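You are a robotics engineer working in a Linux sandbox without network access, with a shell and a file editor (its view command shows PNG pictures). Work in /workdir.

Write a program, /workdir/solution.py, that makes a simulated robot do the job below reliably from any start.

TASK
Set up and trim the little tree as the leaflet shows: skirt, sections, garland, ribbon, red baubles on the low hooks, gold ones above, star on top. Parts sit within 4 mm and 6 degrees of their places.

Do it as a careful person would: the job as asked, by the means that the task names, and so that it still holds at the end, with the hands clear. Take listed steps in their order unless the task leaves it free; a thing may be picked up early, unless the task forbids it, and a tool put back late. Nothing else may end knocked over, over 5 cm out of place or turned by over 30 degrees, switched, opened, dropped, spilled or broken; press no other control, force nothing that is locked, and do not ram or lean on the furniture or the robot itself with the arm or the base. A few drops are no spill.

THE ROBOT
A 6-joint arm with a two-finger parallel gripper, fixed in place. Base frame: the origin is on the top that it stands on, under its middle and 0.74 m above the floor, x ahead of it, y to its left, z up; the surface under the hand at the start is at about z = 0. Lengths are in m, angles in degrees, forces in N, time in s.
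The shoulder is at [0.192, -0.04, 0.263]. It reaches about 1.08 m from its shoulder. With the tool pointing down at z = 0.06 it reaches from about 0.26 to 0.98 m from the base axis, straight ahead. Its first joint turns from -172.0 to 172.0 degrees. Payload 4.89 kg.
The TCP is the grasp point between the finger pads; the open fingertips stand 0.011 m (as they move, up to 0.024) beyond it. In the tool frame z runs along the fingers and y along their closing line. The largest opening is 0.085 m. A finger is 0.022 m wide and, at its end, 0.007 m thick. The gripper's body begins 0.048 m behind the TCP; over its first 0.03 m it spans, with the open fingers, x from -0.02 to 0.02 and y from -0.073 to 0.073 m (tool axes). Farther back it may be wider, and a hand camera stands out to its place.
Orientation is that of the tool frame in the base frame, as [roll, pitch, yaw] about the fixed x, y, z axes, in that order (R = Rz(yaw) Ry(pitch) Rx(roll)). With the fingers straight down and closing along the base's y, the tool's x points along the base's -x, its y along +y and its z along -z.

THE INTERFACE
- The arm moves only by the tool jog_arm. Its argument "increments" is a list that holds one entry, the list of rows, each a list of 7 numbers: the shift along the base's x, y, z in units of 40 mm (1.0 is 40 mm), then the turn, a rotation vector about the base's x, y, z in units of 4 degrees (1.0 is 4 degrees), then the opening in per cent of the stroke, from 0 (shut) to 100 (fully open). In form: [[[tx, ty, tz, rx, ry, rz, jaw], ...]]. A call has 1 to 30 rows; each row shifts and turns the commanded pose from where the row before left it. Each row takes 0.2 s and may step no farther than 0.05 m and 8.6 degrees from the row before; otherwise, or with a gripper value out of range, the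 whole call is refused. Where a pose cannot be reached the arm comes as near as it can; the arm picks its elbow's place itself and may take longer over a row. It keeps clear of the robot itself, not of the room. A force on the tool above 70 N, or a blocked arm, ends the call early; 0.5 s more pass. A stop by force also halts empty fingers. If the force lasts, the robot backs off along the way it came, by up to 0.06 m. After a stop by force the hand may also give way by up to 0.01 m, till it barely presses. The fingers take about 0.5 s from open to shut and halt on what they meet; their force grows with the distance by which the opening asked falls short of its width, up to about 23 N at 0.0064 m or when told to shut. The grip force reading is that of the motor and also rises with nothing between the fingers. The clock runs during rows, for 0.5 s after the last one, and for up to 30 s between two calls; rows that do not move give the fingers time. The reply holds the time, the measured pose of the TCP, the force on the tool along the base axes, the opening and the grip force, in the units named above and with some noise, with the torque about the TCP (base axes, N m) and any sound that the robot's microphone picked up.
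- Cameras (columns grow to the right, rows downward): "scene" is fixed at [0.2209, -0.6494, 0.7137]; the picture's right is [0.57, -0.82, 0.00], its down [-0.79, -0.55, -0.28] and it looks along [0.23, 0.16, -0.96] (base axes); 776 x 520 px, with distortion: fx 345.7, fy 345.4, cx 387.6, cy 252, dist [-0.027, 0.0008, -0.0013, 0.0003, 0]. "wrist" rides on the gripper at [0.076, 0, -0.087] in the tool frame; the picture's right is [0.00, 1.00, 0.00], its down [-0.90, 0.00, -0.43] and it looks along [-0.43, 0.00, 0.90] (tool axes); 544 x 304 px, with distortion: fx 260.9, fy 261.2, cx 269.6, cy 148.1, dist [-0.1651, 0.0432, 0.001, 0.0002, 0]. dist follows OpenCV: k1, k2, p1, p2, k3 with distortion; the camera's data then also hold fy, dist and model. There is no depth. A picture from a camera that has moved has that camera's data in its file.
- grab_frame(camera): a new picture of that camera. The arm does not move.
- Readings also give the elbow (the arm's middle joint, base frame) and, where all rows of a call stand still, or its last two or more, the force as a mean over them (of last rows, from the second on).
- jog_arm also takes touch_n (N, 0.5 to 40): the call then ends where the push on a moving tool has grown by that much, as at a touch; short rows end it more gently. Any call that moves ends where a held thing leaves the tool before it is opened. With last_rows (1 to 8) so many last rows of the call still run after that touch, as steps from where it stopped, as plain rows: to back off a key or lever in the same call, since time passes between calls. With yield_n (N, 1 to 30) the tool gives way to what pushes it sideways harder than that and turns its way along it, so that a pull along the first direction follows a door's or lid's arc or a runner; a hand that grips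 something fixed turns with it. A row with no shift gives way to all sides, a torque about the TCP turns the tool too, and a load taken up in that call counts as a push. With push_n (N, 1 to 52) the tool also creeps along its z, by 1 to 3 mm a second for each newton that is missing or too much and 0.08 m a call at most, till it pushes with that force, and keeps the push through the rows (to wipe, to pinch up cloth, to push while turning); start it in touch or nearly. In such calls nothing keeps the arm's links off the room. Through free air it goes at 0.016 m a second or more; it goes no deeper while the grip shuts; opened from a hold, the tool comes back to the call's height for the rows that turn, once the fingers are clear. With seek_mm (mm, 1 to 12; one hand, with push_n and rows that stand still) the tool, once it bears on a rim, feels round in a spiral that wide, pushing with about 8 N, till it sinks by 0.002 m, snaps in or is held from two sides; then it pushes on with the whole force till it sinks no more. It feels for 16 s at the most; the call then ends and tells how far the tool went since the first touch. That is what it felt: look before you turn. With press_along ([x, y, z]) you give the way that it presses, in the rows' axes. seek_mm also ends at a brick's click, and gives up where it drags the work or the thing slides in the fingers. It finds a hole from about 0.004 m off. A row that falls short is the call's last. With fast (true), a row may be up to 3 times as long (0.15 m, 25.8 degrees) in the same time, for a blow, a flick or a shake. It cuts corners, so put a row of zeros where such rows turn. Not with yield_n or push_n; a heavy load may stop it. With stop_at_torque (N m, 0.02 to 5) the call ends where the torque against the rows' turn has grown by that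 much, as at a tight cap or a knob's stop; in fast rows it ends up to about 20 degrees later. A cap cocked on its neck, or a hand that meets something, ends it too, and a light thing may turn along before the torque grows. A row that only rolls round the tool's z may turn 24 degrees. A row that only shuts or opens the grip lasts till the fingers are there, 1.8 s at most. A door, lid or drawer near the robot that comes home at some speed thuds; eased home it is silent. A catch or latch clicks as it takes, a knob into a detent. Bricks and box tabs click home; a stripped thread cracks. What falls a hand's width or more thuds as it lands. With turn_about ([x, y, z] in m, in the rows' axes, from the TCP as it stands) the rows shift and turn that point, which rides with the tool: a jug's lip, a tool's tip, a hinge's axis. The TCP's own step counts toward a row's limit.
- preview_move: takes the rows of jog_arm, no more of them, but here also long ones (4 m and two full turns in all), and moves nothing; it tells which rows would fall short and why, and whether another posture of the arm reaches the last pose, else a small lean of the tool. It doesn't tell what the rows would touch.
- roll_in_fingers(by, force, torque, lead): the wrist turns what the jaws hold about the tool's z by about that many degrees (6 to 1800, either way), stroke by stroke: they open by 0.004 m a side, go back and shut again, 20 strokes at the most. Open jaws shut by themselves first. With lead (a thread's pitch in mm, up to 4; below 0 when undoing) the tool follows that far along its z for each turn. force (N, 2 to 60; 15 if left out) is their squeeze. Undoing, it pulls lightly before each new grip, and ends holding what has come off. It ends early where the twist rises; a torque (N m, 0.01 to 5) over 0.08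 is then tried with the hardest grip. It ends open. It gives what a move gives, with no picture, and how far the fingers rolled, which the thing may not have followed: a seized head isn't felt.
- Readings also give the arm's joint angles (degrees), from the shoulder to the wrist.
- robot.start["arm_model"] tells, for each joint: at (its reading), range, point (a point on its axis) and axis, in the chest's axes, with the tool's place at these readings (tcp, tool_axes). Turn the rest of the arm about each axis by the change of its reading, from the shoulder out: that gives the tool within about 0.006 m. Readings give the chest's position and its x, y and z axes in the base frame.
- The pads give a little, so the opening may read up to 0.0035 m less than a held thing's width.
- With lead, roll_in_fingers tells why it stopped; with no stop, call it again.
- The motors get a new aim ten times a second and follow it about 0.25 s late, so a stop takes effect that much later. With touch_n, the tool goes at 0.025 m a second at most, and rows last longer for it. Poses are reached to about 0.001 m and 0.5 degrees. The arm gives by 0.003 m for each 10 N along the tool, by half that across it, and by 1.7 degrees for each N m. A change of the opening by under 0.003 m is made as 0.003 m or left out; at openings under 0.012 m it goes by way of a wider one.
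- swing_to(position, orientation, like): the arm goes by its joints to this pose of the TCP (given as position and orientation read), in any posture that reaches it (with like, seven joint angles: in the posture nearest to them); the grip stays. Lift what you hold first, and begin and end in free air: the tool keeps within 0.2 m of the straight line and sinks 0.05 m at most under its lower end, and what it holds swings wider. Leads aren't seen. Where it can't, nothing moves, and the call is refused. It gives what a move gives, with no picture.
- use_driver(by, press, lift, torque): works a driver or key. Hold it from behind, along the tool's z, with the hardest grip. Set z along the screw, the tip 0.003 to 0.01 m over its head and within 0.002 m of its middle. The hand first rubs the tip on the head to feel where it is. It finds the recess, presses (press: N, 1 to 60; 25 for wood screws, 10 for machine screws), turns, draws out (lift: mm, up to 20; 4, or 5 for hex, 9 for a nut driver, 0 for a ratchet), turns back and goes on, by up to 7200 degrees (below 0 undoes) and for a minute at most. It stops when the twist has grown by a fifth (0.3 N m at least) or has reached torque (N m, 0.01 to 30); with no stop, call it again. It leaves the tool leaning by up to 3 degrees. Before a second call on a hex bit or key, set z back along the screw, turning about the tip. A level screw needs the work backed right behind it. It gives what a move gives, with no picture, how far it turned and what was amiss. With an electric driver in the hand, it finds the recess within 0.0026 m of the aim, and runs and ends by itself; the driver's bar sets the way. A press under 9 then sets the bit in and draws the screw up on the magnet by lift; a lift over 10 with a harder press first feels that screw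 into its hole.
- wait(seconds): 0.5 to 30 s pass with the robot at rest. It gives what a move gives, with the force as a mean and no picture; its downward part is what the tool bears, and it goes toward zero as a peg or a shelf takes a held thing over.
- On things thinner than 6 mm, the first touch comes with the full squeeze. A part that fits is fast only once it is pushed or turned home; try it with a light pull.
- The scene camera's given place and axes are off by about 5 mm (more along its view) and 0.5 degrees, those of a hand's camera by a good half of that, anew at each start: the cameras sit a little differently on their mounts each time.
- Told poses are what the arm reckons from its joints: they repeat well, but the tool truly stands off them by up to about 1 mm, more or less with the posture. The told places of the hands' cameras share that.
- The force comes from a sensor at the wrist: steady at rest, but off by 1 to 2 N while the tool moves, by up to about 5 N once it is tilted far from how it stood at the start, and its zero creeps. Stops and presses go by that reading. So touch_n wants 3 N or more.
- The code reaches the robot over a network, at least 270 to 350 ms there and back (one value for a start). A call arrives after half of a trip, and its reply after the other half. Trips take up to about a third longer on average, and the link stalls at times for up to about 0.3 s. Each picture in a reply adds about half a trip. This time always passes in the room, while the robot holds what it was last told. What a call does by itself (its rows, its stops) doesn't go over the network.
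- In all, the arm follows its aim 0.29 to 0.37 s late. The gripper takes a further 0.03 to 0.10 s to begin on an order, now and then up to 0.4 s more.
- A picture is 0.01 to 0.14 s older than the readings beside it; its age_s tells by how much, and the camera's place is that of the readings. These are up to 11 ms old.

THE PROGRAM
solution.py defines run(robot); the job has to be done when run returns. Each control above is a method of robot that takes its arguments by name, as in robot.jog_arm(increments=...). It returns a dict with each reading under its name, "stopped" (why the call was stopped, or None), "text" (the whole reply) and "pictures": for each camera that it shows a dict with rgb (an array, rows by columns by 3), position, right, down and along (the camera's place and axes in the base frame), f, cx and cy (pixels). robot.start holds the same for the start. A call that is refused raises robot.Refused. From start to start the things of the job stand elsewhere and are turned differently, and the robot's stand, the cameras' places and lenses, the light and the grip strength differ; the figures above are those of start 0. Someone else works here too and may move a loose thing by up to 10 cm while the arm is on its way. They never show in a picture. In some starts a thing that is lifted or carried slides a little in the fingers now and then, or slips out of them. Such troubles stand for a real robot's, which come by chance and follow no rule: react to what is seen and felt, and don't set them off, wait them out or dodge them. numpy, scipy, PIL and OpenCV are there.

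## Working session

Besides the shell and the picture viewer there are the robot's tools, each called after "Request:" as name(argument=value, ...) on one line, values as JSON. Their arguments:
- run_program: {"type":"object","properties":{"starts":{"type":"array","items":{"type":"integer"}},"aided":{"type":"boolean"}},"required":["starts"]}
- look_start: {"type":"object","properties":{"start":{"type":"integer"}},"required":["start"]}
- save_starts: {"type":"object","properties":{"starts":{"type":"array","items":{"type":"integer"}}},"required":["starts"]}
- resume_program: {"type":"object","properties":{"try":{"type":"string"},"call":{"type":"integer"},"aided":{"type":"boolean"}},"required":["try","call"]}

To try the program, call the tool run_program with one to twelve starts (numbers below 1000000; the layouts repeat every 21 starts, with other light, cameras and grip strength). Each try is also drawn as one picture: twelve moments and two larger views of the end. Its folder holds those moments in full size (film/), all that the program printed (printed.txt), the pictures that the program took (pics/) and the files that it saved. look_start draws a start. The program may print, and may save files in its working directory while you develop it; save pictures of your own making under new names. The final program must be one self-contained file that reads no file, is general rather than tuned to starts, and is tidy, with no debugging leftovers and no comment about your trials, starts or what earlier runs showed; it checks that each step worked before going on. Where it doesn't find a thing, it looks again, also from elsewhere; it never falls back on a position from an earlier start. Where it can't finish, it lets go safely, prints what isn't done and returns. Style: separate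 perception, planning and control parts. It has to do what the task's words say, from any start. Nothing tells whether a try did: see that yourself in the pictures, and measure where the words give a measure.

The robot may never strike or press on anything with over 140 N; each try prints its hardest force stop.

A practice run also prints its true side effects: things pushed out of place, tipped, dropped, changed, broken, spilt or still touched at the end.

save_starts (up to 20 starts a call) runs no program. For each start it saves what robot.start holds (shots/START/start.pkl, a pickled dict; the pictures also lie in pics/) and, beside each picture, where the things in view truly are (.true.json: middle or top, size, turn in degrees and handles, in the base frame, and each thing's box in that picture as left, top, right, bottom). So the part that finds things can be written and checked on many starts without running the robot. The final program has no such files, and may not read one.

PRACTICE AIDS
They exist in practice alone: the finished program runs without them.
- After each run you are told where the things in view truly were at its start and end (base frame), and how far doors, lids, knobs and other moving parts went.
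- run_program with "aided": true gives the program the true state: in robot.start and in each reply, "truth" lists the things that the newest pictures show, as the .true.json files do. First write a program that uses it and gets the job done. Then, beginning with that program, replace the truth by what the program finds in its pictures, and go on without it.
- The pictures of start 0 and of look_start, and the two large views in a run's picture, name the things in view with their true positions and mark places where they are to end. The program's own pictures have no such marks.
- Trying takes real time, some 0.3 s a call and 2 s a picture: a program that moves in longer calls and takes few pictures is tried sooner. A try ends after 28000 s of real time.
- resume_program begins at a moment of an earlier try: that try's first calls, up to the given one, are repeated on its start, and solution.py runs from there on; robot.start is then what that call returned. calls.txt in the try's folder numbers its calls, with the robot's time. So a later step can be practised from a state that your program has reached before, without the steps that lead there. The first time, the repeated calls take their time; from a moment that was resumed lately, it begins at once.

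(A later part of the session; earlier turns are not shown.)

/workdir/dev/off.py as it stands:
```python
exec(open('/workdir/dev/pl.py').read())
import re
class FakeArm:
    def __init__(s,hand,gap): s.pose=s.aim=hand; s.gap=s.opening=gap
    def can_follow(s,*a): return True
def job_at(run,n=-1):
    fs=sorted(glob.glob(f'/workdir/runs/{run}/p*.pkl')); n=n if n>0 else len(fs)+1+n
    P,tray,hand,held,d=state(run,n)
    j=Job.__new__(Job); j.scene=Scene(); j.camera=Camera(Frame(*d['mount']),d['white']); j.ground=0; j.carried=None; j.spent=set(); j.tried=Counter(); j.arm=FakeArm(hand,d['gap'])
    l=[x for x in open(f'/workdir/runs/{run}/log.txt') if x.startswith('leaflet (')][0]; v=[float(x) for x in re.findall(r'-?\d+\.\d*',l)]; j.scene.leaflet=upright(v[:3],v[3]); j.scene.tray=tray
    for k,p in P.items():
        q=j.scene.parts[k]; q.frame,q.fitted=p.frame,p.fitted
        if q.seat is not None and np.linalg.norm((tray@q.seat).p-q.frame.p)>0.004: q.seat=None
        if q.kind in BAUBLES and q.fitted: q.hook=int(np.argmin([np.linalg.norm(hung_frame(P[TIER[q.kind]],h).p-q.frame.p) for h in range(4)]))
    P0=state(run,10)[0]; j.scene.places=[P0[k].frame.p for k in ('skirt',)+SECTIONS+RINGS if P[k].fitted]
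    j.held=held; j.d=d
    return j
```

```bash
cd /workdir && cat src/35_grips.py src/40_arm.py
```

```text
@dataclass(frozen=True, eq=False)
class Grip:
    hand: Frame        # in the frame of the part
    width: float
    opening: float     # before the grip
    release: float     # opening that lets it go
    cost: float
    sink: float = 0.0  # how far the loosened fingers have to slide down before they can open
    retreat: float = 0.06      # how far the hand then goes straight back

    @property
    def held(self):
        return self.hand.inverse()


def pinch(point, yaw, lean, width, depth=0.0, roll=0.0):
    """The hand with its fingertips this deep past a point."""
    hand = Frame(np.array(point, float), turn(roll * heading(yaw)) @ hand_turns(yaw, lean, 0.0))
    return hand.backed(fingertip(width) - depth)


def dip(lean):
    """How far the corner of a leaning fingertip lies below its middle."""
    return 0.011 * abs(np.sin(np.radians(lean)))


def trunk_grips(kind):
    lowest, width, leans = {"skirt": (0.029, 0.033, (0, 15, -15)), "large": (0.058, 0.019, (0, 15, 25, 35, -20)),
                            "middle": (0.0525, 0.019, (0, 15, 25, -20)), "small": (0.076, 0.010, (0, 20, -20))}[kind]
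    for lean, yaw in product(leans, np.arange(0.0, 360, 15)):
        yield Grip(pinch((lowest + dip(lean)) * UP, yaw, lean, width), width, width + 0.024, width + 0.018,
                   0.006 * abs(lean) + 0.1 * (lean < 0))


def ring_grips(kind):
    """By the wall, with the pads flat on it."""
    for lean, yaw, side in product((0, -15, 15, -25, 25, -35, 35, -45, 45), np.arange(0.0, 360, 15), (1, -1)):
        if kind == "garland":
            point = 0.064 * heading(yaw) + (0.002 + dip(lean)) * UP
            yield Grip(pinch(point, yaw + 90 * side, lean, 0.011), 0.011, 0.03, 0.021, 0.03 * abs(lean))
        else:
            up_wall = UP * np.cos(np.radians(RIBBON_SLOPE)) - heading(yaw) * np.sin(np.radians(RIBBON_SLOPE))
            point = 0.0508 * heading(yaw) + (0.0095 + dip(lean)) * up_wall - 0.00015 * lean * heading(yaw + 90 * side)
            yield Grip(pinch(point, yaw + 90 * side, lean, 0.004, roll=-side * RIBBON_SLOPE), 0.004, 0.015, 0.013, 0.006 * abs(lean))


def ball_grip(centre, yaw, lean, roll, cost):
    """By a bauble's ball, near the lower corner of the pads."""
    hand = pinch(centre, yaw, lean, 0.028, 0.004, roll)
    return Grip(hand.shifted(-0.004 * np.sign(lean) * hand.R[:, 0]), 0.028, 0.0345, 0.037, cost, retreat=0.045)


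def bauble_grips(kind):
    """With the loop between or beside the fingers. Those in which the camera sees the loop edge on cost most."""
    for lean, askew, side in product((26, 33, 41, 49, -26, -33, -41, -49, -57, -65), (0, -15, 15, -30, 30, -45, 45), (90, -90)):
        cost = 0.01 * abs(askew) + 0.004 * abs(abs(lean) - 35) + 0.3 * (lean < 0) + 0.4 * (-45 < lean < -30)
        yield ball_grip(BALL_RADIUS * UP, side + askew, lean, 0.0, cost)


def spare_grips(part):
    """Grips for a part that has fallen. Those for a bauble are from above whichever way it lies, clear of its loop."""
    if part.kind in SECTIONS:
        return grips_for(part.kind)
    if part.kind == "star":
        return [star_front_grip(way * lean, side + askew)
                for lean, way, side, askew in product((68, 80, 94, 108, 122), (1, -1), (90, -90), (0, 12, -12, 24, -24))]
    leans = (0, 13, 20, 26, 33, 41, 49, 57, 65, 72)
    grips = [ball_grip(part.middle, yaw, lean, roll, 0.6 + 0.03 * abs(roll))
             for lean, yaw, roll in product(np.unique([leans, np.negative(leans)]), np.arange(0, 360, 7.5), (0, 8, -8))]
    rooms = part_clearance(part, placed_spheres(hand_spheres(grips[0].width), *stacked([grip.hand for grip in grips])))
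    return [replace(grip, hand=part.frame.inverse() @ grip.hand) for grip, room in zip(grips, rooms) if room > -0.001]


def star_front_grip(lean, side):
    """By the sleeve, under the points."""
    return Grip(pinch(0.0118 * UP, side, lean, 0.018, 0.003), 0.018, 0.026, 0.028, 1.5, sink=0.007, retreat=0.021)


def star_grips(kind):
    """By the sleeve: with a finger on each face of the star, or else from the front, under its points.

    Those in which the camera looks down the star's axis cost more.
    """
    for lean, askew, side in product((15, 30, 45, 55, 65, -15, -30, -45, -55, -65), (0, -12, 12, -20, 20), (0, 180)):
        if abs(askew) < 15 or abs(lean) > 50:
            yield Grip(pinch((0.006 + dip(lean)) * UP, side + askew, lean, 0.018), 0.018, 0.03, 0.026,
                       0.004 * abs(lean - 20) + 0.03 * abs(askew) + 0.3 * (-50 < lean < -20))
    for lean, side in product((-68, 68, -80, 80), (90, -90)):
        yield star_front_grip(lean, side)


@cache
def grips_for(kind):
    maker = ring_grips if kind in RINGS else bauble_grips if kind in BAUBLES else star_grips if kind == "star" else trunk_grips
    return list(maker(kind))


def threading_shifts(out):
    """Where a bauble passes, from its place on a hook that points out: its loop goes over the tip, inwards, and down."""
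    return [along * out + up * UP for along, up in ((0.032, 0.0188), (0.016, 0.0188), (0, 0.0095), (0, 0.0015))]


def hanging_entries(section, k):
    """Ways of a bauble on to a hook, one for each way round."""
    hung = hung_frame(section, k)
    return [[hung.shifted(shift) @ turned(spin(side)) for shift in threading_shifts(-hung.R[:, 1])] for side in (0, 180)]


def stacking_entries(kind, tree):
    """Ways of a part down the tree's axis, one for each turn that it may have there."""
    shape = KINDS[kind]
    above, rest = (0.075, 0.005 + 0.002 * (kind == "ribbon")) if kind in RINGS else (shape.sleeve + (0.035 if kind == "skirt" else 0.012), 0.0)
    yaws = np.arange(0, 360, 90 if shape.period >= 90 else 15)
    return [[tree @ upright((shape.seat + z) * UP, yaw) for z in (above, (above + rest) / 2, rest)] for yaw in yaws]


def resting_frames(kind, pockets, places):
    """A part as it rests on these places of the table, and a bauble upright in these pockets."""
    rest = STAR_LYING if kind == "star" else BAUBLE_LYING if kind in BAUBLES else upright(0.001 * UP)
    frames = [upright(place, yaw) @ rest @ turned(spin(side)) for place, yaw, side in product(places, range(0, 360, 90), (0, 180))]
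    return frames + [upright(pocket, yaw) for pocket, yaw in product(pockets, range(0, 360, 30)) if kind in BAUBLES]


def staging_frames(bauble, places):
    """A bauble, tilted as it is now, on these places of the table with its loop pointing away from the robot."""
    lying = bauble.frame.shifted(BALL_RADIUS * UP - bauble.middle)
    return [upright(place, bearing(place - SHOULDER) - bearing(lying.R[:, 2]) + aside) @ lying
            for place, aside in product(places, (0, 45, -45))]


def pushing_ways(point, direction, run_up, obstacles):
    """Clear ways on which the side of the shut fingers comes down and then pushes along a direction up to a point."""
    for roll, side in product((0, 20, -20, 35, -35, 50, -50), (1, -1)):
        hand = hand_pose(point - 0.011 * direction, bearing(side * direction), 0.0, roll).backed(fingertip(0.0))
        start = hand.shifted(-run_up * direction)
        way = [start.backed(APPROACH), start.backed(APPROACH / 2), start, hand]
        if clearances(way[:-1], 0.0, obstacles).min() > 0.001:
            yield way


def risk(room):
    """What a clearance costs: nothing when it is ample, without limit when things overlap."""
    return np.where(room < -0.003, np.inf, 2 * np.exp(-np.maximum(room, -0.003) / 0.004) + np.exp(-np.abs(room) / 0.02))


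def leaving_poses(part, hand):
    """The way on which the hand takes a part from where it rests."""
    if part.hook is not None:
        return [hand.shifted(shift) for shift in threading_shifts(-heading(part.frame.yaw + 90))[-2::-1]]
    if part.kind in BAUBLES:
        return [hand.raised(0.009), hand.raised(0.009).backed(0.025)]
    return [hand.raised(0.008), hand.raised(0.03 if part.kind == "star" else 0.02)]


def placing_poses(entry, grip):
    """The hand's way in with a part, and its way out again."""
    hands = [frame @ grip.hand for frame in entry]
    return hands + [hands[-1].backed(grip.retreat * k / 3) for k in (1, 2, 3)]


def rooms(groups, gap, obstacles, spots=(), loads=None):
    """The least clearance in each of several equally long groups of hand poses.

    Column 0 is that from the obstacles; one more column follows for each of the parts in spots.
    """
    poses = [pose for group in groups for pose in group]
    columns = [clearances(poses, gap, obstacles)]
    if spots:
        hand = placed_spheres(hand_spheres(gap), *stacked(poses))
        columns += [part_clearance(spot, hand) for spot in spots]
    least = np.stack(columns, 1).reshape(len(groups), -1, len(columns)).min(1)
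    if loads is not None:
        least = np.minimum(least, np.stack([obstacles.clearance(loads)] + [part_clearance(s, loads) for s in spots], 1))
    return least


def taking_rooms(part, grips, obstacles, spots=()):
    """The rooms of the hand and of the lifted part for each grip. A bauble's loop needs room all along its way."""
    hands = [part.frame @ grip.hand for grip in grips]
    groups = [[hand.backed(APPROACH * k / 4) for k in range(5)] + leaving_poses(part, hand) for hand in hands]
    p, R = stacked([group[-1] @ grip.held for group, grip in zip(groups, grips)])
    loads = [placed_spheres(part_spheres(part.kind), p, R)]
    if part.kind in BAUBLES and part.hook is None:
        lifted = leaving_poses(part, part.frame)[0].p
        loads += [placed_spheres(np.array(part_extras(part.kind)), lifted + share * (p - lifted), R) for share in (0, 0.25, 0.5, 0.75)]
    return rooms(groups, grips[0].opening, obstacles, spots, np.concatenate(loads, 1))


def placing_costs(entries, grip, obstacles):
    return risk(rooms([placing_poses(entry, grip) for entry in entries], grip.release, obstacles)[:, 0])


def rank_entries(entries, grip, obstacles, hand):
    """Those entries that are clear, the roomiest and the nearest to the hand first."""
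    costs = placing_costs(entries, grip, obstacles) + [0.1 * effort(hand, entry[0] @ grip.hand) for entry in entries]
    return [entries[k] for k in np.argsort(costs) if np.isfinite(costs[k])]


def eased_entries(entries, grip, planned, obstacles):
    """Clear entries for a bauble that sits aslant in the hand. Where room is short, it goes on its hook aslant."""
    slant = Rotation.from_matrix(planned.hand.R @ grip.held.R).as_rotvec(degrees=True)
    top, ranked = upright((LOOP_Z + LOOP_RADIUS) * UP), []
    for share, entry in product((0.0, 0.3, 0.6, 1.0), entries):
        entry = [frame @ top @ turned(turn(share * slant)) @ top.inverse() for frame in entry]
        ranked.append((placing_costs([entry], grip, obstacles)[0] + 0.1 * share * np.linalg.norm(slant), entry))
    return [entry for cost, entry in sorted(ranked, key=lambda item: item[0]) if np.isfinite(cost)]


def rank_grips(part, grips, entries, obstacles, count):
    """The best grips for a part, each after its cost: the hand is clear both where it takes it and where it sets it."""
    costs = risk(taking_rooms(part, grips, obstacles)[:, 0]) + [grip.cost for grip in grips] if grips else []
    ranked = []
    for k in np.argsort(costs):
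        if np.isinf(costs[k]) or (len(ranked) >= count and costs[k] > ranked[count - 1][0]):
            break
        cost = costs[k] + placing_costs(entries, grips[k], obstacles).min()
        if np.isfinite(cost):
            ranked = sorted(ranked + [(cost, grips[k])], key=lambda item: item[0])
    return ranked[:count]


EASY_COST, SHIFTING_COST = 3.3, 7.0        # of a grip with room to spare, and of setting a bauble down elsewhere first


def hanging_grips(part, entries, obstacles):
    """The grips with which a bauble is better hung at once than set down elsewhere first."""
    ranked = rank_grips(part, grips_for(part.kind), entries, obstacles, 10)
    if not ranked or ranked[0][0] > EASY_COST:
        ranked += rank_grips(part, spare_grips(part), entries, obstacles, 10)
    return [grip for cost, grip in ranked if cost < SHIFTING_COST]


def resting_entries(part, pockets, places, entries, obstacles):
    """Ever wider choices of ways to set a part down.

    First come those after which it is easiest to take for one of its entries; the last only bring it into the open.
    """
    grips, frames = grips_for(part.kind), resting_frames(part.kind, pockets, places)
    later = np.array([grip.cost + placing_costs(entries, grip, obstacles).min() for grip in grips])
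    grips, later = list(compress(grips, later <= later.min() + 3.0)), later[later <= later.min() + 3.0]
    costs = np.array([np.min(later + risk(taking_rooms(replace(part, frame=frame), grips, obstacles)[:, 0])) for frame in frames])
    choices = [list(compress(frames, costs < costs.min() + slack)) for slack in (1.0, 4.0)]
    if part.kind in BAUBLES:
        choices.append(staging_frames(part, places))
    return [[[frame.raised(0.03), frame.raised(0.002)] for frame in choice] for choice in choices if choice]


def plan_hanging(baubles, section, hooks, obstacles):
    """The choices of bauble and hook to go on with, each after the cost of hanging them all.

    The obstacles leave these baubles out.
    """
    grips = grips_for(baubles[0].kind)
    entries = [hanging_entries(section, k) for k in hooks]
    spots = baubles + [Part("", baubles[0].kind, pair[0][-1]) for pair in entries]
    taking = [taking_rooms(bauble, grips, obstacles, spots) for bauble in baubles]
    hanging = [rooms([placing_poses(pair[int(grip.hand.R[1, 2] < 0)], grip) for grip in grips], grips[0].release, obstacles, spots,
                     np.array([[(*frame(BALL_RADIUS * UP), BALL_RADIUS) for frame in pair[0]]])) for pair in entries]
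    own = np.array([grip.cost for grip in grips])
    suits_lying = np.array([abs(hand_angles(grip.hand)[1]) > 40 for grip in grips])

    @cache
    def options(left, free):
        found = []
        for b, h in product(left, free):
            present = [0] + [1 + k for k in left - {b}] + [1 + len(baubles) + k for k in range(len(hooks)) if k not in free]
            placing = own + risk(hanging[h][:, present].min(1))
            at_once = np.min(placing + risk(taking[b][:, present].min(1)))
            by_shifting = SHIFTING_COST + min(placing[suits_lying].min(), placing.min() + 4.0, 50.0)
            later = options(left - {b}, free - {h})
            found.append((min(at_once, by_shifting) + (0.99 * later[0][0] if later else 0), b, h))
        return sorted(found)

    return [(cost, baubles[b], hooks[h]) for cost, b, h in options(frozenset(range(len(baubles))), frozenset(range(len(hooks))))]


def trimming_cost(tree, trinkets, tray, leaflet):
    """How hard it will be to hang all baubles on the tree if it stands and is turned like this."""
    built = {kind: Part(kind, kind, tree.raised(KINDS[kind].seat)) for kind in ("skirt",) + SECTIONS + RINGS}
    total = 0.0
    for kind, waiting in (("red", ("gold", "star")), ("gold", ("star",))):
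        others = list(built.values()) + [part for part in trinkets if part.kind in waiting]
        if kind == "gold":
            others += [Part("", "red", hung_frame(built["large"], k)) for k in range(4)]
        baubles = [part for part in trinkets if part.kind == kind]
        total += plan_hanging(baubles, built[TIER[kind]], range(4), Obstacles(others, tray, leaflet))[0][0]
    return total

# ======================================================================================
# Control
# ======================================================================================

class Failure(Exception):
    """A step did not work as planned."""


class Arm:
    """Turns ways and grips into the robot's calls and keeps its newest readings."""

    def __init__(self, robot):
        self.robot = robot
        self.reading = robot.start
        self.opening = min(self.gap, STROKE)
        self.aim = self.pose

    @property
    def pose(self):
        R = Rotation.from_euler("xyz", self.reading["orientation"], degrees=True).as_matrix()
        return Frame(np.array(self.reading["position"], float), R)

    @property
    def gap(self):
        return float(self.reading["finger_gap"])

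    def holds(self, width):
        """Whether the fingers have stopped on a thing of this width."""
        return abs(self.gap - width) < 0.003 and self.gap > EMPTY_GAP

    def rows(self, poses):
        rows = []
        for last, pose in zip([self.aim] + poses, poses):
            spin_by = Rotation.from_matrix(pose.R @ last.R.T).as_rotvec(degrees=True)
            rows.append([float(v) for v in (*((pose.p - last.p) / 0.04), *(spin_by / 4), 100 * self.opening / STROKE)])
        return rows

    def can_follow(self, way, then=()):
        """Whether the robot itself finds a way, and the poses that follow it, to be in its reach."""
        poses = [way[k] for k in np.unique(np.linspace(0, len(way) - 1, 30 - len(then)).round().astype(int))]
        try:
            return "fall short" not in self.robot.preview_move(increments=[self.rows(poses + list(then))])["text"]
        except self.robot.Refused:
            return False

    def jog(self, poses, **options):
        """One row for each pose. Tells whether all rows ran."""
        rows = self.rows(poses)
        for first in range(0, len(rows), 30):
            self.reading = self.robot.jog_arm(increments=[rows[first:first + 30]], **options)
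            if self.reading["stopped"]:
                self.aim = self.pose
                return False
        self.aim = poses[-1]
        return True

    def follow(self, way, step):
        """Runs along a way in rows of this length (one for all of it, or one for each leg), starting and stopping smoothly."""
        poses, angle = [self.aim] + list(way), np.clip(300 * step, 3.0, 7.5)
        turns = Rotation.from_matrix([f.R for f in poses])
        points = np.array([f.p for f in poses])
        cost = np.maximum(np.linalg.norm(np.diff(points, axis=0), axis=1) / step,
                          np.degrees((turns[1:] * turns[:-1].inv()).magnitude()) / angle) + 1e-6
        marks = np.concatenate([[0], np.cumsum(cost)])
        n = int(np.ceil(marks[-1] + 2))
        pace = np.minimum(np.minimum(np.arange(1, n + 1), np.arange(n, 0, -1)) / 3, 1)
        at = np.minimum(np.cumsum(pace) / pace.sum(), 1) * marks[-1]
        rows = [Frame(np.array([np.interp(s, marks, points[:, k]) for k in range(3)]), R)
                for s, R in zip(at, Slerp(marks, turns)(at).as_matrix())]
        return self.jog(rows + rows[-1:])

    def reckon(self):
        """In free air the measured pose is the commanded one: this takes out what has crept in."""
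        self.aim = self.pose

    def feel(self, pose, force, step=0.0015):
        """Creeps straight to a pose. Tells whether it met something on the way."""
        way = straight(self.aim, pose, step)
        return not self.jog(way, touch_n=force)

    def grip(self, opening):
        self.opening = float(np.clip(opening, 0, STROKE))
        self.jog([self.aim])

    def rest(self):
        """Lets the arm come to rest."""
        self.reading = self.robot.wait(seconds=0.5)

    def picture(self):
        return self.robot.grab_frame(camera="wrist")["pictures"]["wrist"]
```

```bash
cd /workdir && cat src/50_worker.py
```

```text
class Worker:
    """Moves the hand among the things of the scene, looks at them, and takes and carries them."""

    def __init__(self, robot):
        self.arm = Arm(robot)
        self.scene = Scene()
        self.camera = Camera()
        self.ground = 0.0      # nothing is planned below this height
        self.carried = None    # the part in the hand
        self.planned = self.grip = None    # how it was to be gripped, and how it is; then half the retreat will do
        self.origin = None     # where it rested before
        self.spent = set()     # pairs of part and grip that have failed

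    # --- Moving ---

    def obstacles(self, *without):
        parts = [part for part in self.scene.parts.values() if part is not self.carried and part not in without]
        return Obstacles(parts, self.scene.tray, self.scene.leaflet, self.ground)

    @property
    def load(self):
        return self.carried and load_spheres(self.carried.kind, self.grip.held)

    def check_hold(self):
        """Raises a failure if the carried part has left the fingers."""
        part = self.carried
        if part and self.arm.gap < EMPTY_GAP:
            self.scene.let_fall(part, (self.arm.pose @ self.grip.held).p)
            self.carried = None
            raise Failure(f"the {part.name} slipped out of the fingers")

    @property
    def gap(self):
        """The widest that the fingers will be on the next move."""
        return self.arm.gap if self.carried else max(self.arm.gap, self.arm.opening)

    def pace(self, way):
        """The length of the rows along a way. They are short where there is little room, since the arm cuts corners."""
        room = clearances(way, self.gap, self.obstacles(), self.load)
        return np.clip(1.6 * ndimage.minimum_filter1d(room, 3), 0.005, 0.04)

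    def go(self, way, step=None):
        """Runs along a way through free air, and checks that the hand and its load have arrived."""
        arm = self.arm
        arrived = arm.follow(way, step or self.pace(way))
        if not arrived or np.linalg.norm(arm.pose.p - way[-1].p) > 0.0012:
            arm.rest()
        arm.reckon()
        self.check_hold()
        if not arrived or np.linalg.norm(arm.pose.p - way[-1].p) > 0.003:
            raise Failure("the hand was held up on its way")

    def feel(self, pose, force, step=0.0015):
        """Creeps to a pose. If it meets something, tells how far short of the pose the hand is then."""
        met = self.arm.feel(pose, force, step)
        if not met and np.linalg.norm(self.arm.pose.p - pose.p) > 0.003:
            self.arm.rest()
        self.check_hold()
        short = float(np.linalg.norm(self.arm.pose.p - pose.p))
        return short if met or short > 0.003 else 0.0

    def way_to(self, goal, then=()):
        """A clear way that the robot agrees to, with the poses that are to follow it; None if there is none."""
        ways = clear_ways(self.arm.pose, goal, self.gap, self.obstacles(), self.load)
        return next((way for way in islice(ways, 5) if self.arm.can_follow(way, then)), None)

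    def withdraw(self):
        """Takes the hand a little away from whatever it is near."""
        self.arm.reckon()
        ways = withdrawing_ways(self.arm.pose, self.arm.gap, self.obstacles(), self.load)
        if way := next(filter(self.arm.can_follow, ways), None):
            self.feel(way[-1], 10, 0.005)
            self.arm.reckon()

    def push(self, point, direction, distance):
        """Pushes a light thing, by about this distance, with the side of the shut fingers till they are at the point."""
        self.arm.opening = 0.0
        for stroke in pushing_ways(point, direction, distance + 0.008, self.obstacles()):
            way = self.way_to(stroke[0], stroke[1:])
            if way:
                self.go(way)
                if not self.feel(stroke[-2], 5, 0.003):
                    self.feel(stroke[-1], 6, 0.0007)
                return self.go(stroke[-2::-1], 0.006)
        raise Failure("there is no room to push")

    # --- Looking ---

    def look(self):
        return View(self.arm.picture(), self.arm.pose, self.arm.gap, self.camera)

    def look_from(self, poses):
        """A view from the first of these poses that can be reached; None if there is none."""
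        if way := next(filter(None, map(self.way_to, poses[:24:3])), None):
            self.go(way)
            return self.look()
        return None

    def look_at(self, target, distance, yaw=0.0, lean=FROM_ABOVE, keep_yaw=False):
        loose_yaw = None if keep_yaw else self.arm.pose.yaw
        view = self.look_from(viewing_poses(np.array(target), distance, yaw, lean, self.obstacles(), loose_yaw))
        if view is None:
            raise Failure("there is no place to look from")
        return view

    def look_round(self, part, distance):
        """Slanting views of a loose part, each from another side."""
        poses = slanting_poses(part.middle, distance, self.arm.pose.yaw, self.obstacles(), self.obstacles(part))
        while view := self.look_from(poses):
            yield view
            poses = [pose for pose in poses if np.linalg.norm(pose(CAMERA_AT) - view.eye.p) > 0.6 * distance]

    def overview(self, yaw, x=0.33):
        return [self.look_at([x, y, 0], 0.48, yaw, -10, True) for y in (-0.8, -0.45, -0.1)]

    def survey(self):
        """Finds the leaflet and the kit from high up, and calibrates the camera on the stand."""
        scene, stand = self.scene, self.scene.parts["stand"]
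        self.go([self.arm.pose.raised(max(0.0, 0.37 - self.arm.pose.p[2]))])
        self.ground = LEAFLET_HEIGHT * np.cos(np.radians(LEAFLET_LEAN)) - 0.02
        for yaw, x in ((180, 0.33), (90, 0.25), (-90, 0.4)):
            views = self.overview(yaw, x)
            if scene.spot_kit(views):
                break
        for sideways in ((-0.55, -0.75), (-0.9, -0.7, -0.5), (-0.6, -0.4, -0.2)):
            scene.leaflet = scene.leaflet or find_leaflet([self.look_at([0.05, y, 0.08], 0.5, 0, 15, True) for y in sideways])
        if scene.leaflet is None or any(part.frame is None for part in scene.parts.values()):
            raise Failure("the leaflet or some of the kit is not to be seen")
        self.ground = 0.0
        for _ in range(3):
            close = [self.look_at(stand.frame.p, 0.25, yaw, 0, True) for yaw in (0, 90, 180, -120)]
            if calibrate([(stand, close)] + [(part, views) for part in scene.of_kind("skirt", "garland")]) > LEAST_SHARE["stand"]:
                stand.fitted = True
                scene.spot_kit(views)
                return
            self.locate(stand)
        raise Failure("the stand cannot be measured")

    def locate(self, part):
        """Measures a loose part from close by. Where it is no longer in its place, it is sought further afield."""
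        if self.close_up(part):
            return
        last, ruled_out = part.frame, []
        for views, centre, radius in self.searches(part):
            for _ in range(2):
                if not self.scene.glimpse(part, views, centre, radius, ruled_out):
                    break
                ruled_out.append(part.middle)
                if self.close_up(part):
                    return
                part.frame = last
        raise Failure(f"the {part.name} is not to be found")

    def searches(self, part):
        """Views in which to seek a lost part, with the centre and radius of what they show."""
        foot = self.scene.parts["stand"].frame.p
        yield list(islice(self.look_round(part, 0.38), 2)), part.middle, 0.25
        yield self.overview(180), *EVERYWHERE
        for yaw in range(0, 360, 90) if part.kind in TRINKETS else ():
            yield [self.look_at(foot + 0.08 * heading(yaw), 0.3, yaw + side, 30) for side in (-25, 25)], foot, 0.25
        yield self.overview(90, 0.2), *EVERYWHERE
        yield self.overview(-90, 0.45), *EVERYWHERE

    def close_up(self, part):
        """Looks at a loose part till it is seen where it was expected. Tells whether it was."""
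        for _ in range(3):
            before = part.middle
            if not self.sight(part):
                return False
            if np.linalg.norm(part.middle - before) < 0.02:
                return True
        return False

    def sight(self, part):
        """Looks for a loose part about where it was. Tells whether it was found."""
        scene, before = self.scene, part.middle
        distance = 0.19 if part.kind in TRINKETS else 0.2 + 1.1 * part.shape.radius
        if part.seat is not None:
            if not scene.spot_tray([self.look_at(scene.tray.p, 0.26)], scene.tray.p, 0.13):
                return False
            if not part.astray or np.linalg.norm(part.middle - before) > 0.005:
                return True
        elif not part.astray:
            if part.kind in TRINKETS or scene.spot_level(part, [self.look_at(part.frame.p, distance)], before, 0.13):
                return True
        views, sides = [], self.look_round(part, distance)
        for more in (3, 2):
            views += islice(sides, more)
            if len(views) < 2:
                return False
            if part.seat is not None and scene.refine(part, views):
                return True
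            part.seat = None
            if scene.spot_fallen(part, views):
                return True
        return False

    # --- Handling ---

    def choose_grip(self, part, grips, entries, brushed=()):
        """A grip with which the part can be taken, carried and set in its place, and the way to it; None if there is none."""
        obstacles = self.obstacles(part, *brushed)
        grips = [grip for grip in grips if (part, grip) not in self.spent] or grips
        for _, grip in rank_grips(part, grips, entries, obstacles, 10):
            hand = part.frame @ grip.hand
            taking = [hand] + leaving_poses(part, hand)
            self.arm.opening = grip.opening
            way = self.way_to(hand.backed(APPROACH), taking)
            for entry in rank_entries(entries, grip, obstacles, hand)[:3 * bool(way)]:
                placing = placing_poses(entry, grip)
                carrying = next(clear_ways(taking[-1], placing[0], grip.width, obstacles, load_spheres(part.kind, grip.held)), None)
                if carrying and self.arm.can_follow(way + taking + carrying, placing):
                    return grip, way
        return None

    def take(self, part, choice):
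        """Grips a part, lifts it and measures how it sits in the hand."""
        if choice is None:
            part.astray = True
            raise Failure(f"there is no way to grip the {part.name}")
        arm, (grip, way) = self.arm, choice
        try:
            self.go(way)
            short = self.close_on(part, grip)
        except Failure:
            part.astray = True
            self.spent.add((part, grip))
            raise
        self.carried, self.origin = part, part.frame
        self.planned, self.grip = grip, replace(grip, hand=grip.hand.backed(short), retreat=grip.retreat / 2)
        leaving = leaving_poses(part, arm.aim)
        part.seat, part.hook, part.fitted = None, None, False
        self.go(leaving, 0.006)
        self.gauge()

    def close_on(self, part, grip):
        """Looks once more, goes in and shuts the fingers. Tells how far short of the planned grip they are."""
        if not self.scene.refine(part, [self.look()]):
            raise Failure(f"the {part.name} is not where it was")
        hand = part.frame @ grip.hand
        if self.feel(hand.backed(0.02), 5, 0.004) or (short := self.feel(hand, 5)) > 0.005:
            raise Failure(f"the hand met something on its way to the {part.name}")
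        self.arm.grip(0)
        if not self.arm.holds(grip.width):
            self.arm.grip(grip.opening)
            raise Failure(f"the fingers missed the {part.name}")
        return short

    def gauge(self):
        """Measures how the carried part sits in the hand."""
        part = self.carried
        if not self.arm.holds(self.grip.width):
            raise Failure(f"the {part.name} has shifted in the fingers")
        fix = measure_held(self.look(), part.kind, self.grip.held)
        if convincing(fix, part.kind):
            self.grip = replace(self.grip, hand=fix.frame.inverse())

    def hand_for(self, frame):
        return frame @ self.grip.hand

    def carry(self, entries):
        """Carries the part to the start of the first of these entries that can be reached."""
        for entry in entries[:6]:
            placing = placing_poses(entry, self.grip)
            if way := self.way_to(placing[0], placing[1:]):
                self.go(way)
                return entry
        raise Failure(f"there is no way to carry the {self.carried.name}")

    def bring(self, ranked_entries):
        """Carries the part to an entry that is still clear once it is known how the part sits in the hand there."""
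        for _ in range(3):
            entry = self.carry(ranked_entries())
            self.gauge()
            placing = placing_poses(entry, self.grip)
            if clearances(placing, self.grip.release, self.obstacles()).min() > -0.005 and self.arm.can_follow(placing):
                return entry
        raise Failure(f"there is no room to set the {self.carried.name} in")

    def fetch(self, part, choice, entries):
        """Takes a part and brings it to the best of these entries."""
        self.take(part, choice)
        return self.bring(lambda: rank_entries(entries, self.grip, self.obstacles(), self.arm.pose))

    def let_go(self, sink=0.0):
        """Opens the fingers and draws them back. With sink, they first loosen and let the part slide that far down."""
        part, arm = self.carried, self.arm
        self.check_hold()
        part.frame, part.astray, self.carried = arm.pose @ self.grip.held, True, None
        if sink:
            arm.grip(self.grip.width + 0.003)
            self.feel(arm.aim.raised(-sink), 5)
        arm.grip(self.grip.release)
        try:
            self.go([arm.aim.backed(self.planned.retreat)], 0.008)
        except Failure:
            self.withdraw()

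    def put_back(self):
        """Sets the carried part down where it was taken or, if there is no way there, under the hand."""
        above = self.origin.raised(0.03)
        way = self.way_to(self.hand_for(above)) or self.way_to(above @ self.planned.hand)
        if way:
            self.go(way)
        self.feel(self.arm.pose.raised(-self.arm.pose.p[2]), 5)
        self.let_go()
```

```bash
cd /workdir && cat src/55_job.py
```

```text
class Job(Worker):
    """The steps of the leaflet."""
    ORDER = ("stand", "skirt", "large", "garland", "middle", "ribbon", "small", "red", "gold", "star")
    RING_SLACK = 0.002         # a ring that lies further off the trunk's axis is pushed to the middle
    HOOK_SLACK = 2.5           # a section that is turned by less counts as not turned
    ANGLE_SLACK = 4.5          # a bauble that leans further, or a star that is turned further, is put on again

    def __init__(self, robot):
        super().__init__(robot)
        self.tried = Counter()     # how often each pair of bauble and hook has been taken up

    @property
    def tree(self):
        """The foot of the tree, turned like the large section."""
        return upright(self.scene.parts["stand"].frame.p * [1, 1, 0], self.scene.parts["large"].frame.yaw)

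    def next_kind(self):
        return next((kind for kind in self.ORDER if not all(part.fitted for part in self.scene.of_kind(kind))), None)

    def build(self):
        """Works through the steps, taking each up again after a trouble."""
        tries, trouble = Counter(), None
        while kind := self.next_kind():
            tries.update([kind, (kind, trouble)])
            if tries[kind] > 4 + 3 * len(self.scene.of_kind(kind)) or (trouble and tries[kind, trouble] > 3):
                raise Failure("the same step keeps failing")
            try:
                if trouble:
                    self.free_hand()
                    self.check_tree()
                self.fit(kind)
                trouble = None
            except Failure as failure:
                trouble = str(failure)
                print(f"Trouble: {trouble}.")

    def fit(self, kind):
        part = self.scene.of_kind(kind)[0]
        if kind == "stand":
            self.survey()
        elif kind in BAUBLES:
            self.hang(kind)
        elif kind in RINGS:
            self.lay_ring(part)
        elif kind == "star":
            self.align_hooks()
            self.check_baubles()
            self.crown(part)
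        else:
            if part.astray and kind in RING_UNDER:
                self.uncover_ring(part)
            self.stack(part)

    def free_hand(self):
        self.withdraw()
        if self.carried:
            self.put_back()

    def stand_back(self):
        """Leaves the hand empty and well clear of the tree."""
        with suppress(Failure):
            self.free_hand()
        if self.scene.parts["stand"].fitted:
            with suppress(Failure):
                self.look_at(self.tree(0.2 * UP), 0.45, 90, 20)

    # --- Checks ---

    def check_tree(self):
        """Takes note if the tree has been moved."""
        for _ in range(2 * self.scene.parts["stand"].fitted):
            if not self.scene.spot_tree([self.look_at(self.tree.p, 0.36, yaw, 25, True) for yaw in (0, 180)]):
                return

    def check_place(self, part, view=None):
        """Makes sure that a part is in its place on the tree, in a view at hand or else from several sides."""
        part.fitted = (view is not None and self.scene.confirm(part, view)) or any(
            self.scene.confirm(part, self.look_at(*stance)) for stance in checking_views(part, self.tree.p))
        if not part.fitted:
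            part.astray, part.hook = True, None
            raise Failure(f"the {part.name} is not in its place")

    def check_bauble(self, part):
        """Makes sure that a bauble hangs on its hook, which may have turned with its section. Tells how far it leans."""
        section = self.scene.parts[TIER[part.kind]]
        view = self.look_at(*checking_views(part, self.tree.p)[0])
        part.fitted = self.scene.confirm(part, view)
        if not part.fitted:
            self.measure_hooks(part.hook, section)
            view = self.look_at(*checking_views(part, self.tree.p)[0])
            self.check_place(part, view)
        return measure_lean(view, part.kind, hung_frame(section, part.hook))

    def check_baubles(self):
        for part in sorted(self.scene.of_kind(*BAUBLES), key=lambda part: bearing(part.frame.p - self.tree.p)):
            self.check_bauble(part)

    def measure_hooks(self, hook, *sections):
        """Measures how sections on the tree are turned, looking at a hook of the first one. A turn is checked by a new look."""
        for _ in range(3):
            notch, outward = hook_notch(sections[0], hook)
            view, before = self.look_at(notch, 0.22, bearing(outward), 5), [section.frame.yaw for section in sections]
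            for section in sections:
                self.check_place(section, view)
                for part in self.scene.hung_on(section):
                    part.frame = hung_frame(section, part.hook)
            if all(abs(wrap(section.frame.yaw - yaw)) < self.HOOK_SLACK for section, yaw in zip(sections, before)):
                return

    # --- Steps ---

    def bring_to_tree(self, part):
        scene, tree = self.scene, self.tree
        self.locate(part)
        if part.kind == "large":
            tree = min((upright(tree.p, yaw) for yaw in np.arange(0, 90, 10.0)),
                       key=lambda tree: trimming_cost(tree, scene.of_kind(*TRINKETS), scene.tray, scene.leaflet))
        if part.frame.on_table:
            scene.places.append(part.frame.p)
        grips, entries = grips_for(part.kind), stacking_entries(part.kind, tree)
        choice = self.choose_grip(part, grips, entries)
        if choice is None and part.kind == "star":
            self.shift(part, entries)
            self.locate(part)
            choice = self.choose_grip(part, grips, entries)
        return self.fetch(part, choice, entries)

    def stack(self, part):
        """Slides a part on to the peg of the one below. Where it meets the peg's top, it is measured anew and tried aside."""
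        entry, hover = self.bring_to_tree(part), part.shape.sleeve + 0.012
        self.go([self.hand_for(entry[0])], 0.005)
        for shift in [*np.zeros((2, 3)), *(0.004 * heading(np.arange(0, 360, 60)))]:
            seated = self.hand_for(entry[-1]).shifted(shift)
            self.go([seated.raised(hover)], 0.005)
            short = self.feel(seated.raised(-0.012), 12) - 0.012
            if -0.0055 < short < 0.013:
                break
            self.go([Frame(self.arm.pose.p + (hover - short) * UP, seated.R)], 0.005)
            if short < 0:
                raise Failure(f"there is nothing under the {part.name}")
            self.gauge()
        else:
            raise Failure(f"the {part.name} does not slide home")
        self.let_go(self.grip.sink + short * (short > 0.003))
        part.frame = upright(self.tree(part.shape.seat * UP), part.frame.yaw)
        self.check_place(part)

    def crown(self, star):
        """Sets the star on top, in line with the hooks."""
        for _ in range(3):
            self.stack(star)
            if abs(wrap(star.frame.yaw - self.tree.yaw, 90)) < self.ANGLE_SLACK:
                return

    def lay_ring(self, part):
        """Lays a ring round the trunk."""
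        entry = self.bring_to_tree(part)
        seated = self.hand_for(entry[-1])
        self.go([self.hand_for(entry[0]), seated.raised(0.01)], 0.01)
        self.feel(seated, 4)
        self.let_go()
        part.frame = upright(self.tree(part.shape.seat * UP), part.frame.yaw)
        self.centre_ring(part)

    def uncover_ring(self, section):
        """Makes sure that a section that went astray has not upset the ring that it is to cover."""
        self.locate(section)
        if section.middle[2] > KINDS["large"].seat:
            self.shift(section, stacking_entries(section.kind, self.tree))
        self.centre_ring(self.scene.parts[RING_UNDER[section.kind]])

    def centre_ring(self, part):
        """Measures a ring on the tree, and pushes it to the middle if it lies aside."""
        radius, height = RING_RIM[part.kind]
        part.fitted = False
        off = self.ring_offset(part)
        for _ in range(3):
            if np.linalg.norm(off) > self.RING_SLACK:
                self.push(self.tree.p + radius * unit(off) + (part.shape.seat + height) * UP, -unit(off), np.linalg.norm(off))
                off = self.ring_offset(part)
        if np.linalg.norm(off) > 0.0035:
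            raise Failure(f"the {part.name} does not stay in the middle")
        part.fitted = True

    def ring_offset(self, part):
        """How far a ring lies off the tree's axis, as seen from opposite sides."""
        for yaws in ((0, 180), (90, -90)):
            views = [self.look_at(part.frame.p, 0.16 + part.shape.radius, yaw, 0, True) for yaw in yaws]
            if self.scene.confirm(part, *views):
                return (part.middle - self.tree.p) * [1, 1, 0]
        part.astray = True
        raise Failure(f"the {part.name} is not in its place")

    def hang(self, kind):
        """Hangs one more bauble of a kind, straight. One that cannot be taken the right way is first set down elsewhere."""
        scene, section = self.scene, self.scene.parts[TIER[kind]]
        loose = [part for part in scene.of_kind(kind) if not part.fitted]
        for part in loose:
            if part.hook is not None:
                return self.check_bauble(part)
            if part.astray:
                self.locate(part)
        free = [k for k in range(4) if k not in [part.hook for part in scene.hung_on(section)]]
        _, part, hook = min(plan_hanging(loose, section, free, self.obstacles(*loose)),
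                            key=lambda option: option[0] + 1.5 * self.tried[option[1:]])
        self.tried[part, hook] += 1
        self.measure_hooks(hook, section)
        self.locate(part)
        entries = hanging_entries(section, hook)
        choice = self.choose_grip(part, hanging_grips(part, entries, self.obstacles(part)), entries)
        if choice is None:
            return self.shift(part, entries)
        for _ in range(3):
            self.take(part, choice)
            self.hook_on(section, hook)
            choice = abs(self.check_bauble(part)) > self.ANGLE_SLACK and self.choose_grip(part, grips_for(kind), entries)
            if not choice:
                return

    def hook_on(self, section, hook):
        """Puts the carried bauble on a hook."""
        part = self.carried
        entry = self.bring(lambda: eased_entries(hanging_entries(section, hook), self.grip, self.planned, self.obstacles()))
        threading = [self.hand_for(frame) for frame in entry]
        try:
            self.go(threading, 0.004)
            self.let_go()
        finally:
            if self.carried:
                self.go(threading[1::-1], 0.004)
            else:
                part.frame, part.hook = hung_frame(section, hook), hook

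    def shift(self, part, entries):
        """Sets a part down where it can be taken for one of these entries.

        If there is no other way to get it, it may brush past baubles that hang over it.
        """
        scene = self.scene
        pockets = [scene.tray(pocket) for pocket in free_pockets([other for other in scene.in_pockets if other is not part])]
        hanging = [other for other in scene.hung_on(scene.parts["large"]) if other is not part]
        for brushed, rests in product(([], hanging), resting_entries(part, pockets, scene.places, entries, self.obstacles(part))):
            if choice := self.choose_grip(part, spare_grips(part), rests, brushed):
                break
        rest = self.fetch(part, choice, rests)
        self.go([self.hand_for(rest[0])], 0.005)
        self.feel(self.hand_for(rest[-1].raised(-0.008)), 4)
        self.let_go()

    def align_hooks(self):
        """Turns the middle section by one of its hooks till these stand over those of the large one."""
        large, middle = self.scene.parts["large"], self.scene.parts["middle"]
        for pushes in range(4):
            hook = round((45 - middle.frame.yaw) / 90) % 4
            self.measure_hooks(hook, middle, large)
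            off = wrap(middle.frame.yaw - large.frame.yaw, 90)
            if abs(off) < self.HOOK_SLACK or pushes == 3:
                return
            yaw = middle.frame.yaw + 90 * hook - off
            radius, direction = middle.shape.hook + 0.012, heading(yaw - 90 * np.sign(off))
            self.push(middle.frame.p + radius * heading(yaw) + 0.005 * UP - 0.0013 * direction, direction, radius * np.radians(abs(off)))


def run(robot):
    job = Job(robot)
    try:
        job.build()
    except Failure as trouble:
        print(f"Giving up: {trouble}.")
    job.stand_back()
    undone = [part.name for part in job.scene.parts.values() if not part.fitted]
    print("Not in place: " + ", ".join(undone) + "." if undone else "The tree is set up and trimmed.")
```

```bash
cd /workdir && cat dev/ed.py && cat /tmp/t14.py && cat dev/sum.sh && cat dev/land.py | head -30 && grep -n RIBBON_INVERTED src/*.py
```

```text
def sub(p,a,b):
    p='/workdir/src/'+[f for f in __import__('os').listdir('/workdir/src') if f.startswith(p)][0]
    s=open(p).read(); assert s.count(a)==1,(p,a,s.count(a)); open(p,'w').write(s.replace(a,b))
exec(open('/workdir/dev/off.py').read())
ims=[]
for run,ns,far in [('046_start112',(131,132,133),0),('046_start112',(136,137,138),0),('046_start112',(199,200,201),0),('044_start105',(279,280,281),0),('044_start105',(320,321,322),0),('046_start112',(125,126,127),1),('046_start112',(190,191,192),1),('045_start111',None,0),('045_start110',None,0)]:
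    if ns is None: V=loads(run,'small_locate_sight')[-3:]; ns=[int(v.name[1:4]) for v in V]
    V=[load(files(run,'%03d'%n)[0]) for n in ns]; j=job_at(run,ns[0]); part=j.scene.parts['small']
    t=[t for v in V for t in v.truth if 'small' in t['name']][0]; t0=time.time()
    pts=j.scene.vacant(part,table_grid(*(EVERYWHERE if far else (part.frame.p*[1,1,0],0.13)),0.006))
    f=find_tipped(V,pts); l=find_level(V,'small',pts)
    print(run,ns,t['tilt'],f and ('%.2f/%d m%.2f'%(f.share,f.sought,f.merit),np.round(1000*(f.frame(0.0495*UP)-t['centre']),1),round(f.frame.tilt)),'level',l and '%.2f m%.2f'%(l.share,l.merit),'%.0fs'%(time.time()-t0))
    if f and len(ims)<6: ims+=[draw(v,[(outline_of('tipped'),f.frame)],1) for v in V[1:]]
show(ims,3)
#!/bin/bash
# compact log summary
for d in "$@"; do echo "## $d"; grep -E "PRINT|NOTE|!!|Error|line [0-9]+|END|hanging|FINAL" $d/log.txt | sed -e 's/  */ /g' | cut -c1-150; done
import glob,pickle,re,sys,numpy as np
for run in sorted(glob.glob(f'/workdir/runs/{sys.argv[1]}*')):
    L=open(run+'/log.txt').read().split('\n'); out=[]
    for i,l in enumerate(L):
        m=re.match(r'NOTE drop (\w+).*?\[(.*?)\]',l)
        if not m: continue
        p=np.array(m[2].split(),float); t=None
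        for x in L[i+1:i+40]:
            q=re.search(r'# (p\d+\w+)',x)
            if q:
                T=[t for t in pickle.load(open(f'{run}/{q[1]}.pkl','rb'))['truth'] if m[1] in t['name'].split()]
                if m[1] in ('red','gold'): T=[t for t in T if t.get('tilt',0)>12]
                if T: t=T[0]; break
        out.append('%s h%.0f'%(m[1],100*p[2])+(' d%.0f z%.0f t%d'%(100*np.linalg.norm((t['centre']-p)[:2]),1000*t['centre'][2],t.get('tilt',0)) if t else ' ?'))
    print(run.split('/')[-1],'; '.join(out)); print('   ',[l[6:] for l in L if l.startswith('PRINT') and 'slipped' not in l and 'Not in place: red bauble 1, red bauble 2, red bauble 3, red bauble 4, gold' not in l])
src/10_geom.py:180:RIBBON_INVERTED = Frame(0.018 * UP, turn([180, 0, 0]))
src/28_scene.py:112:            fixes.append(close_in(views, part.kind, level.frame @ RIBBON_INVERTED, False))
```

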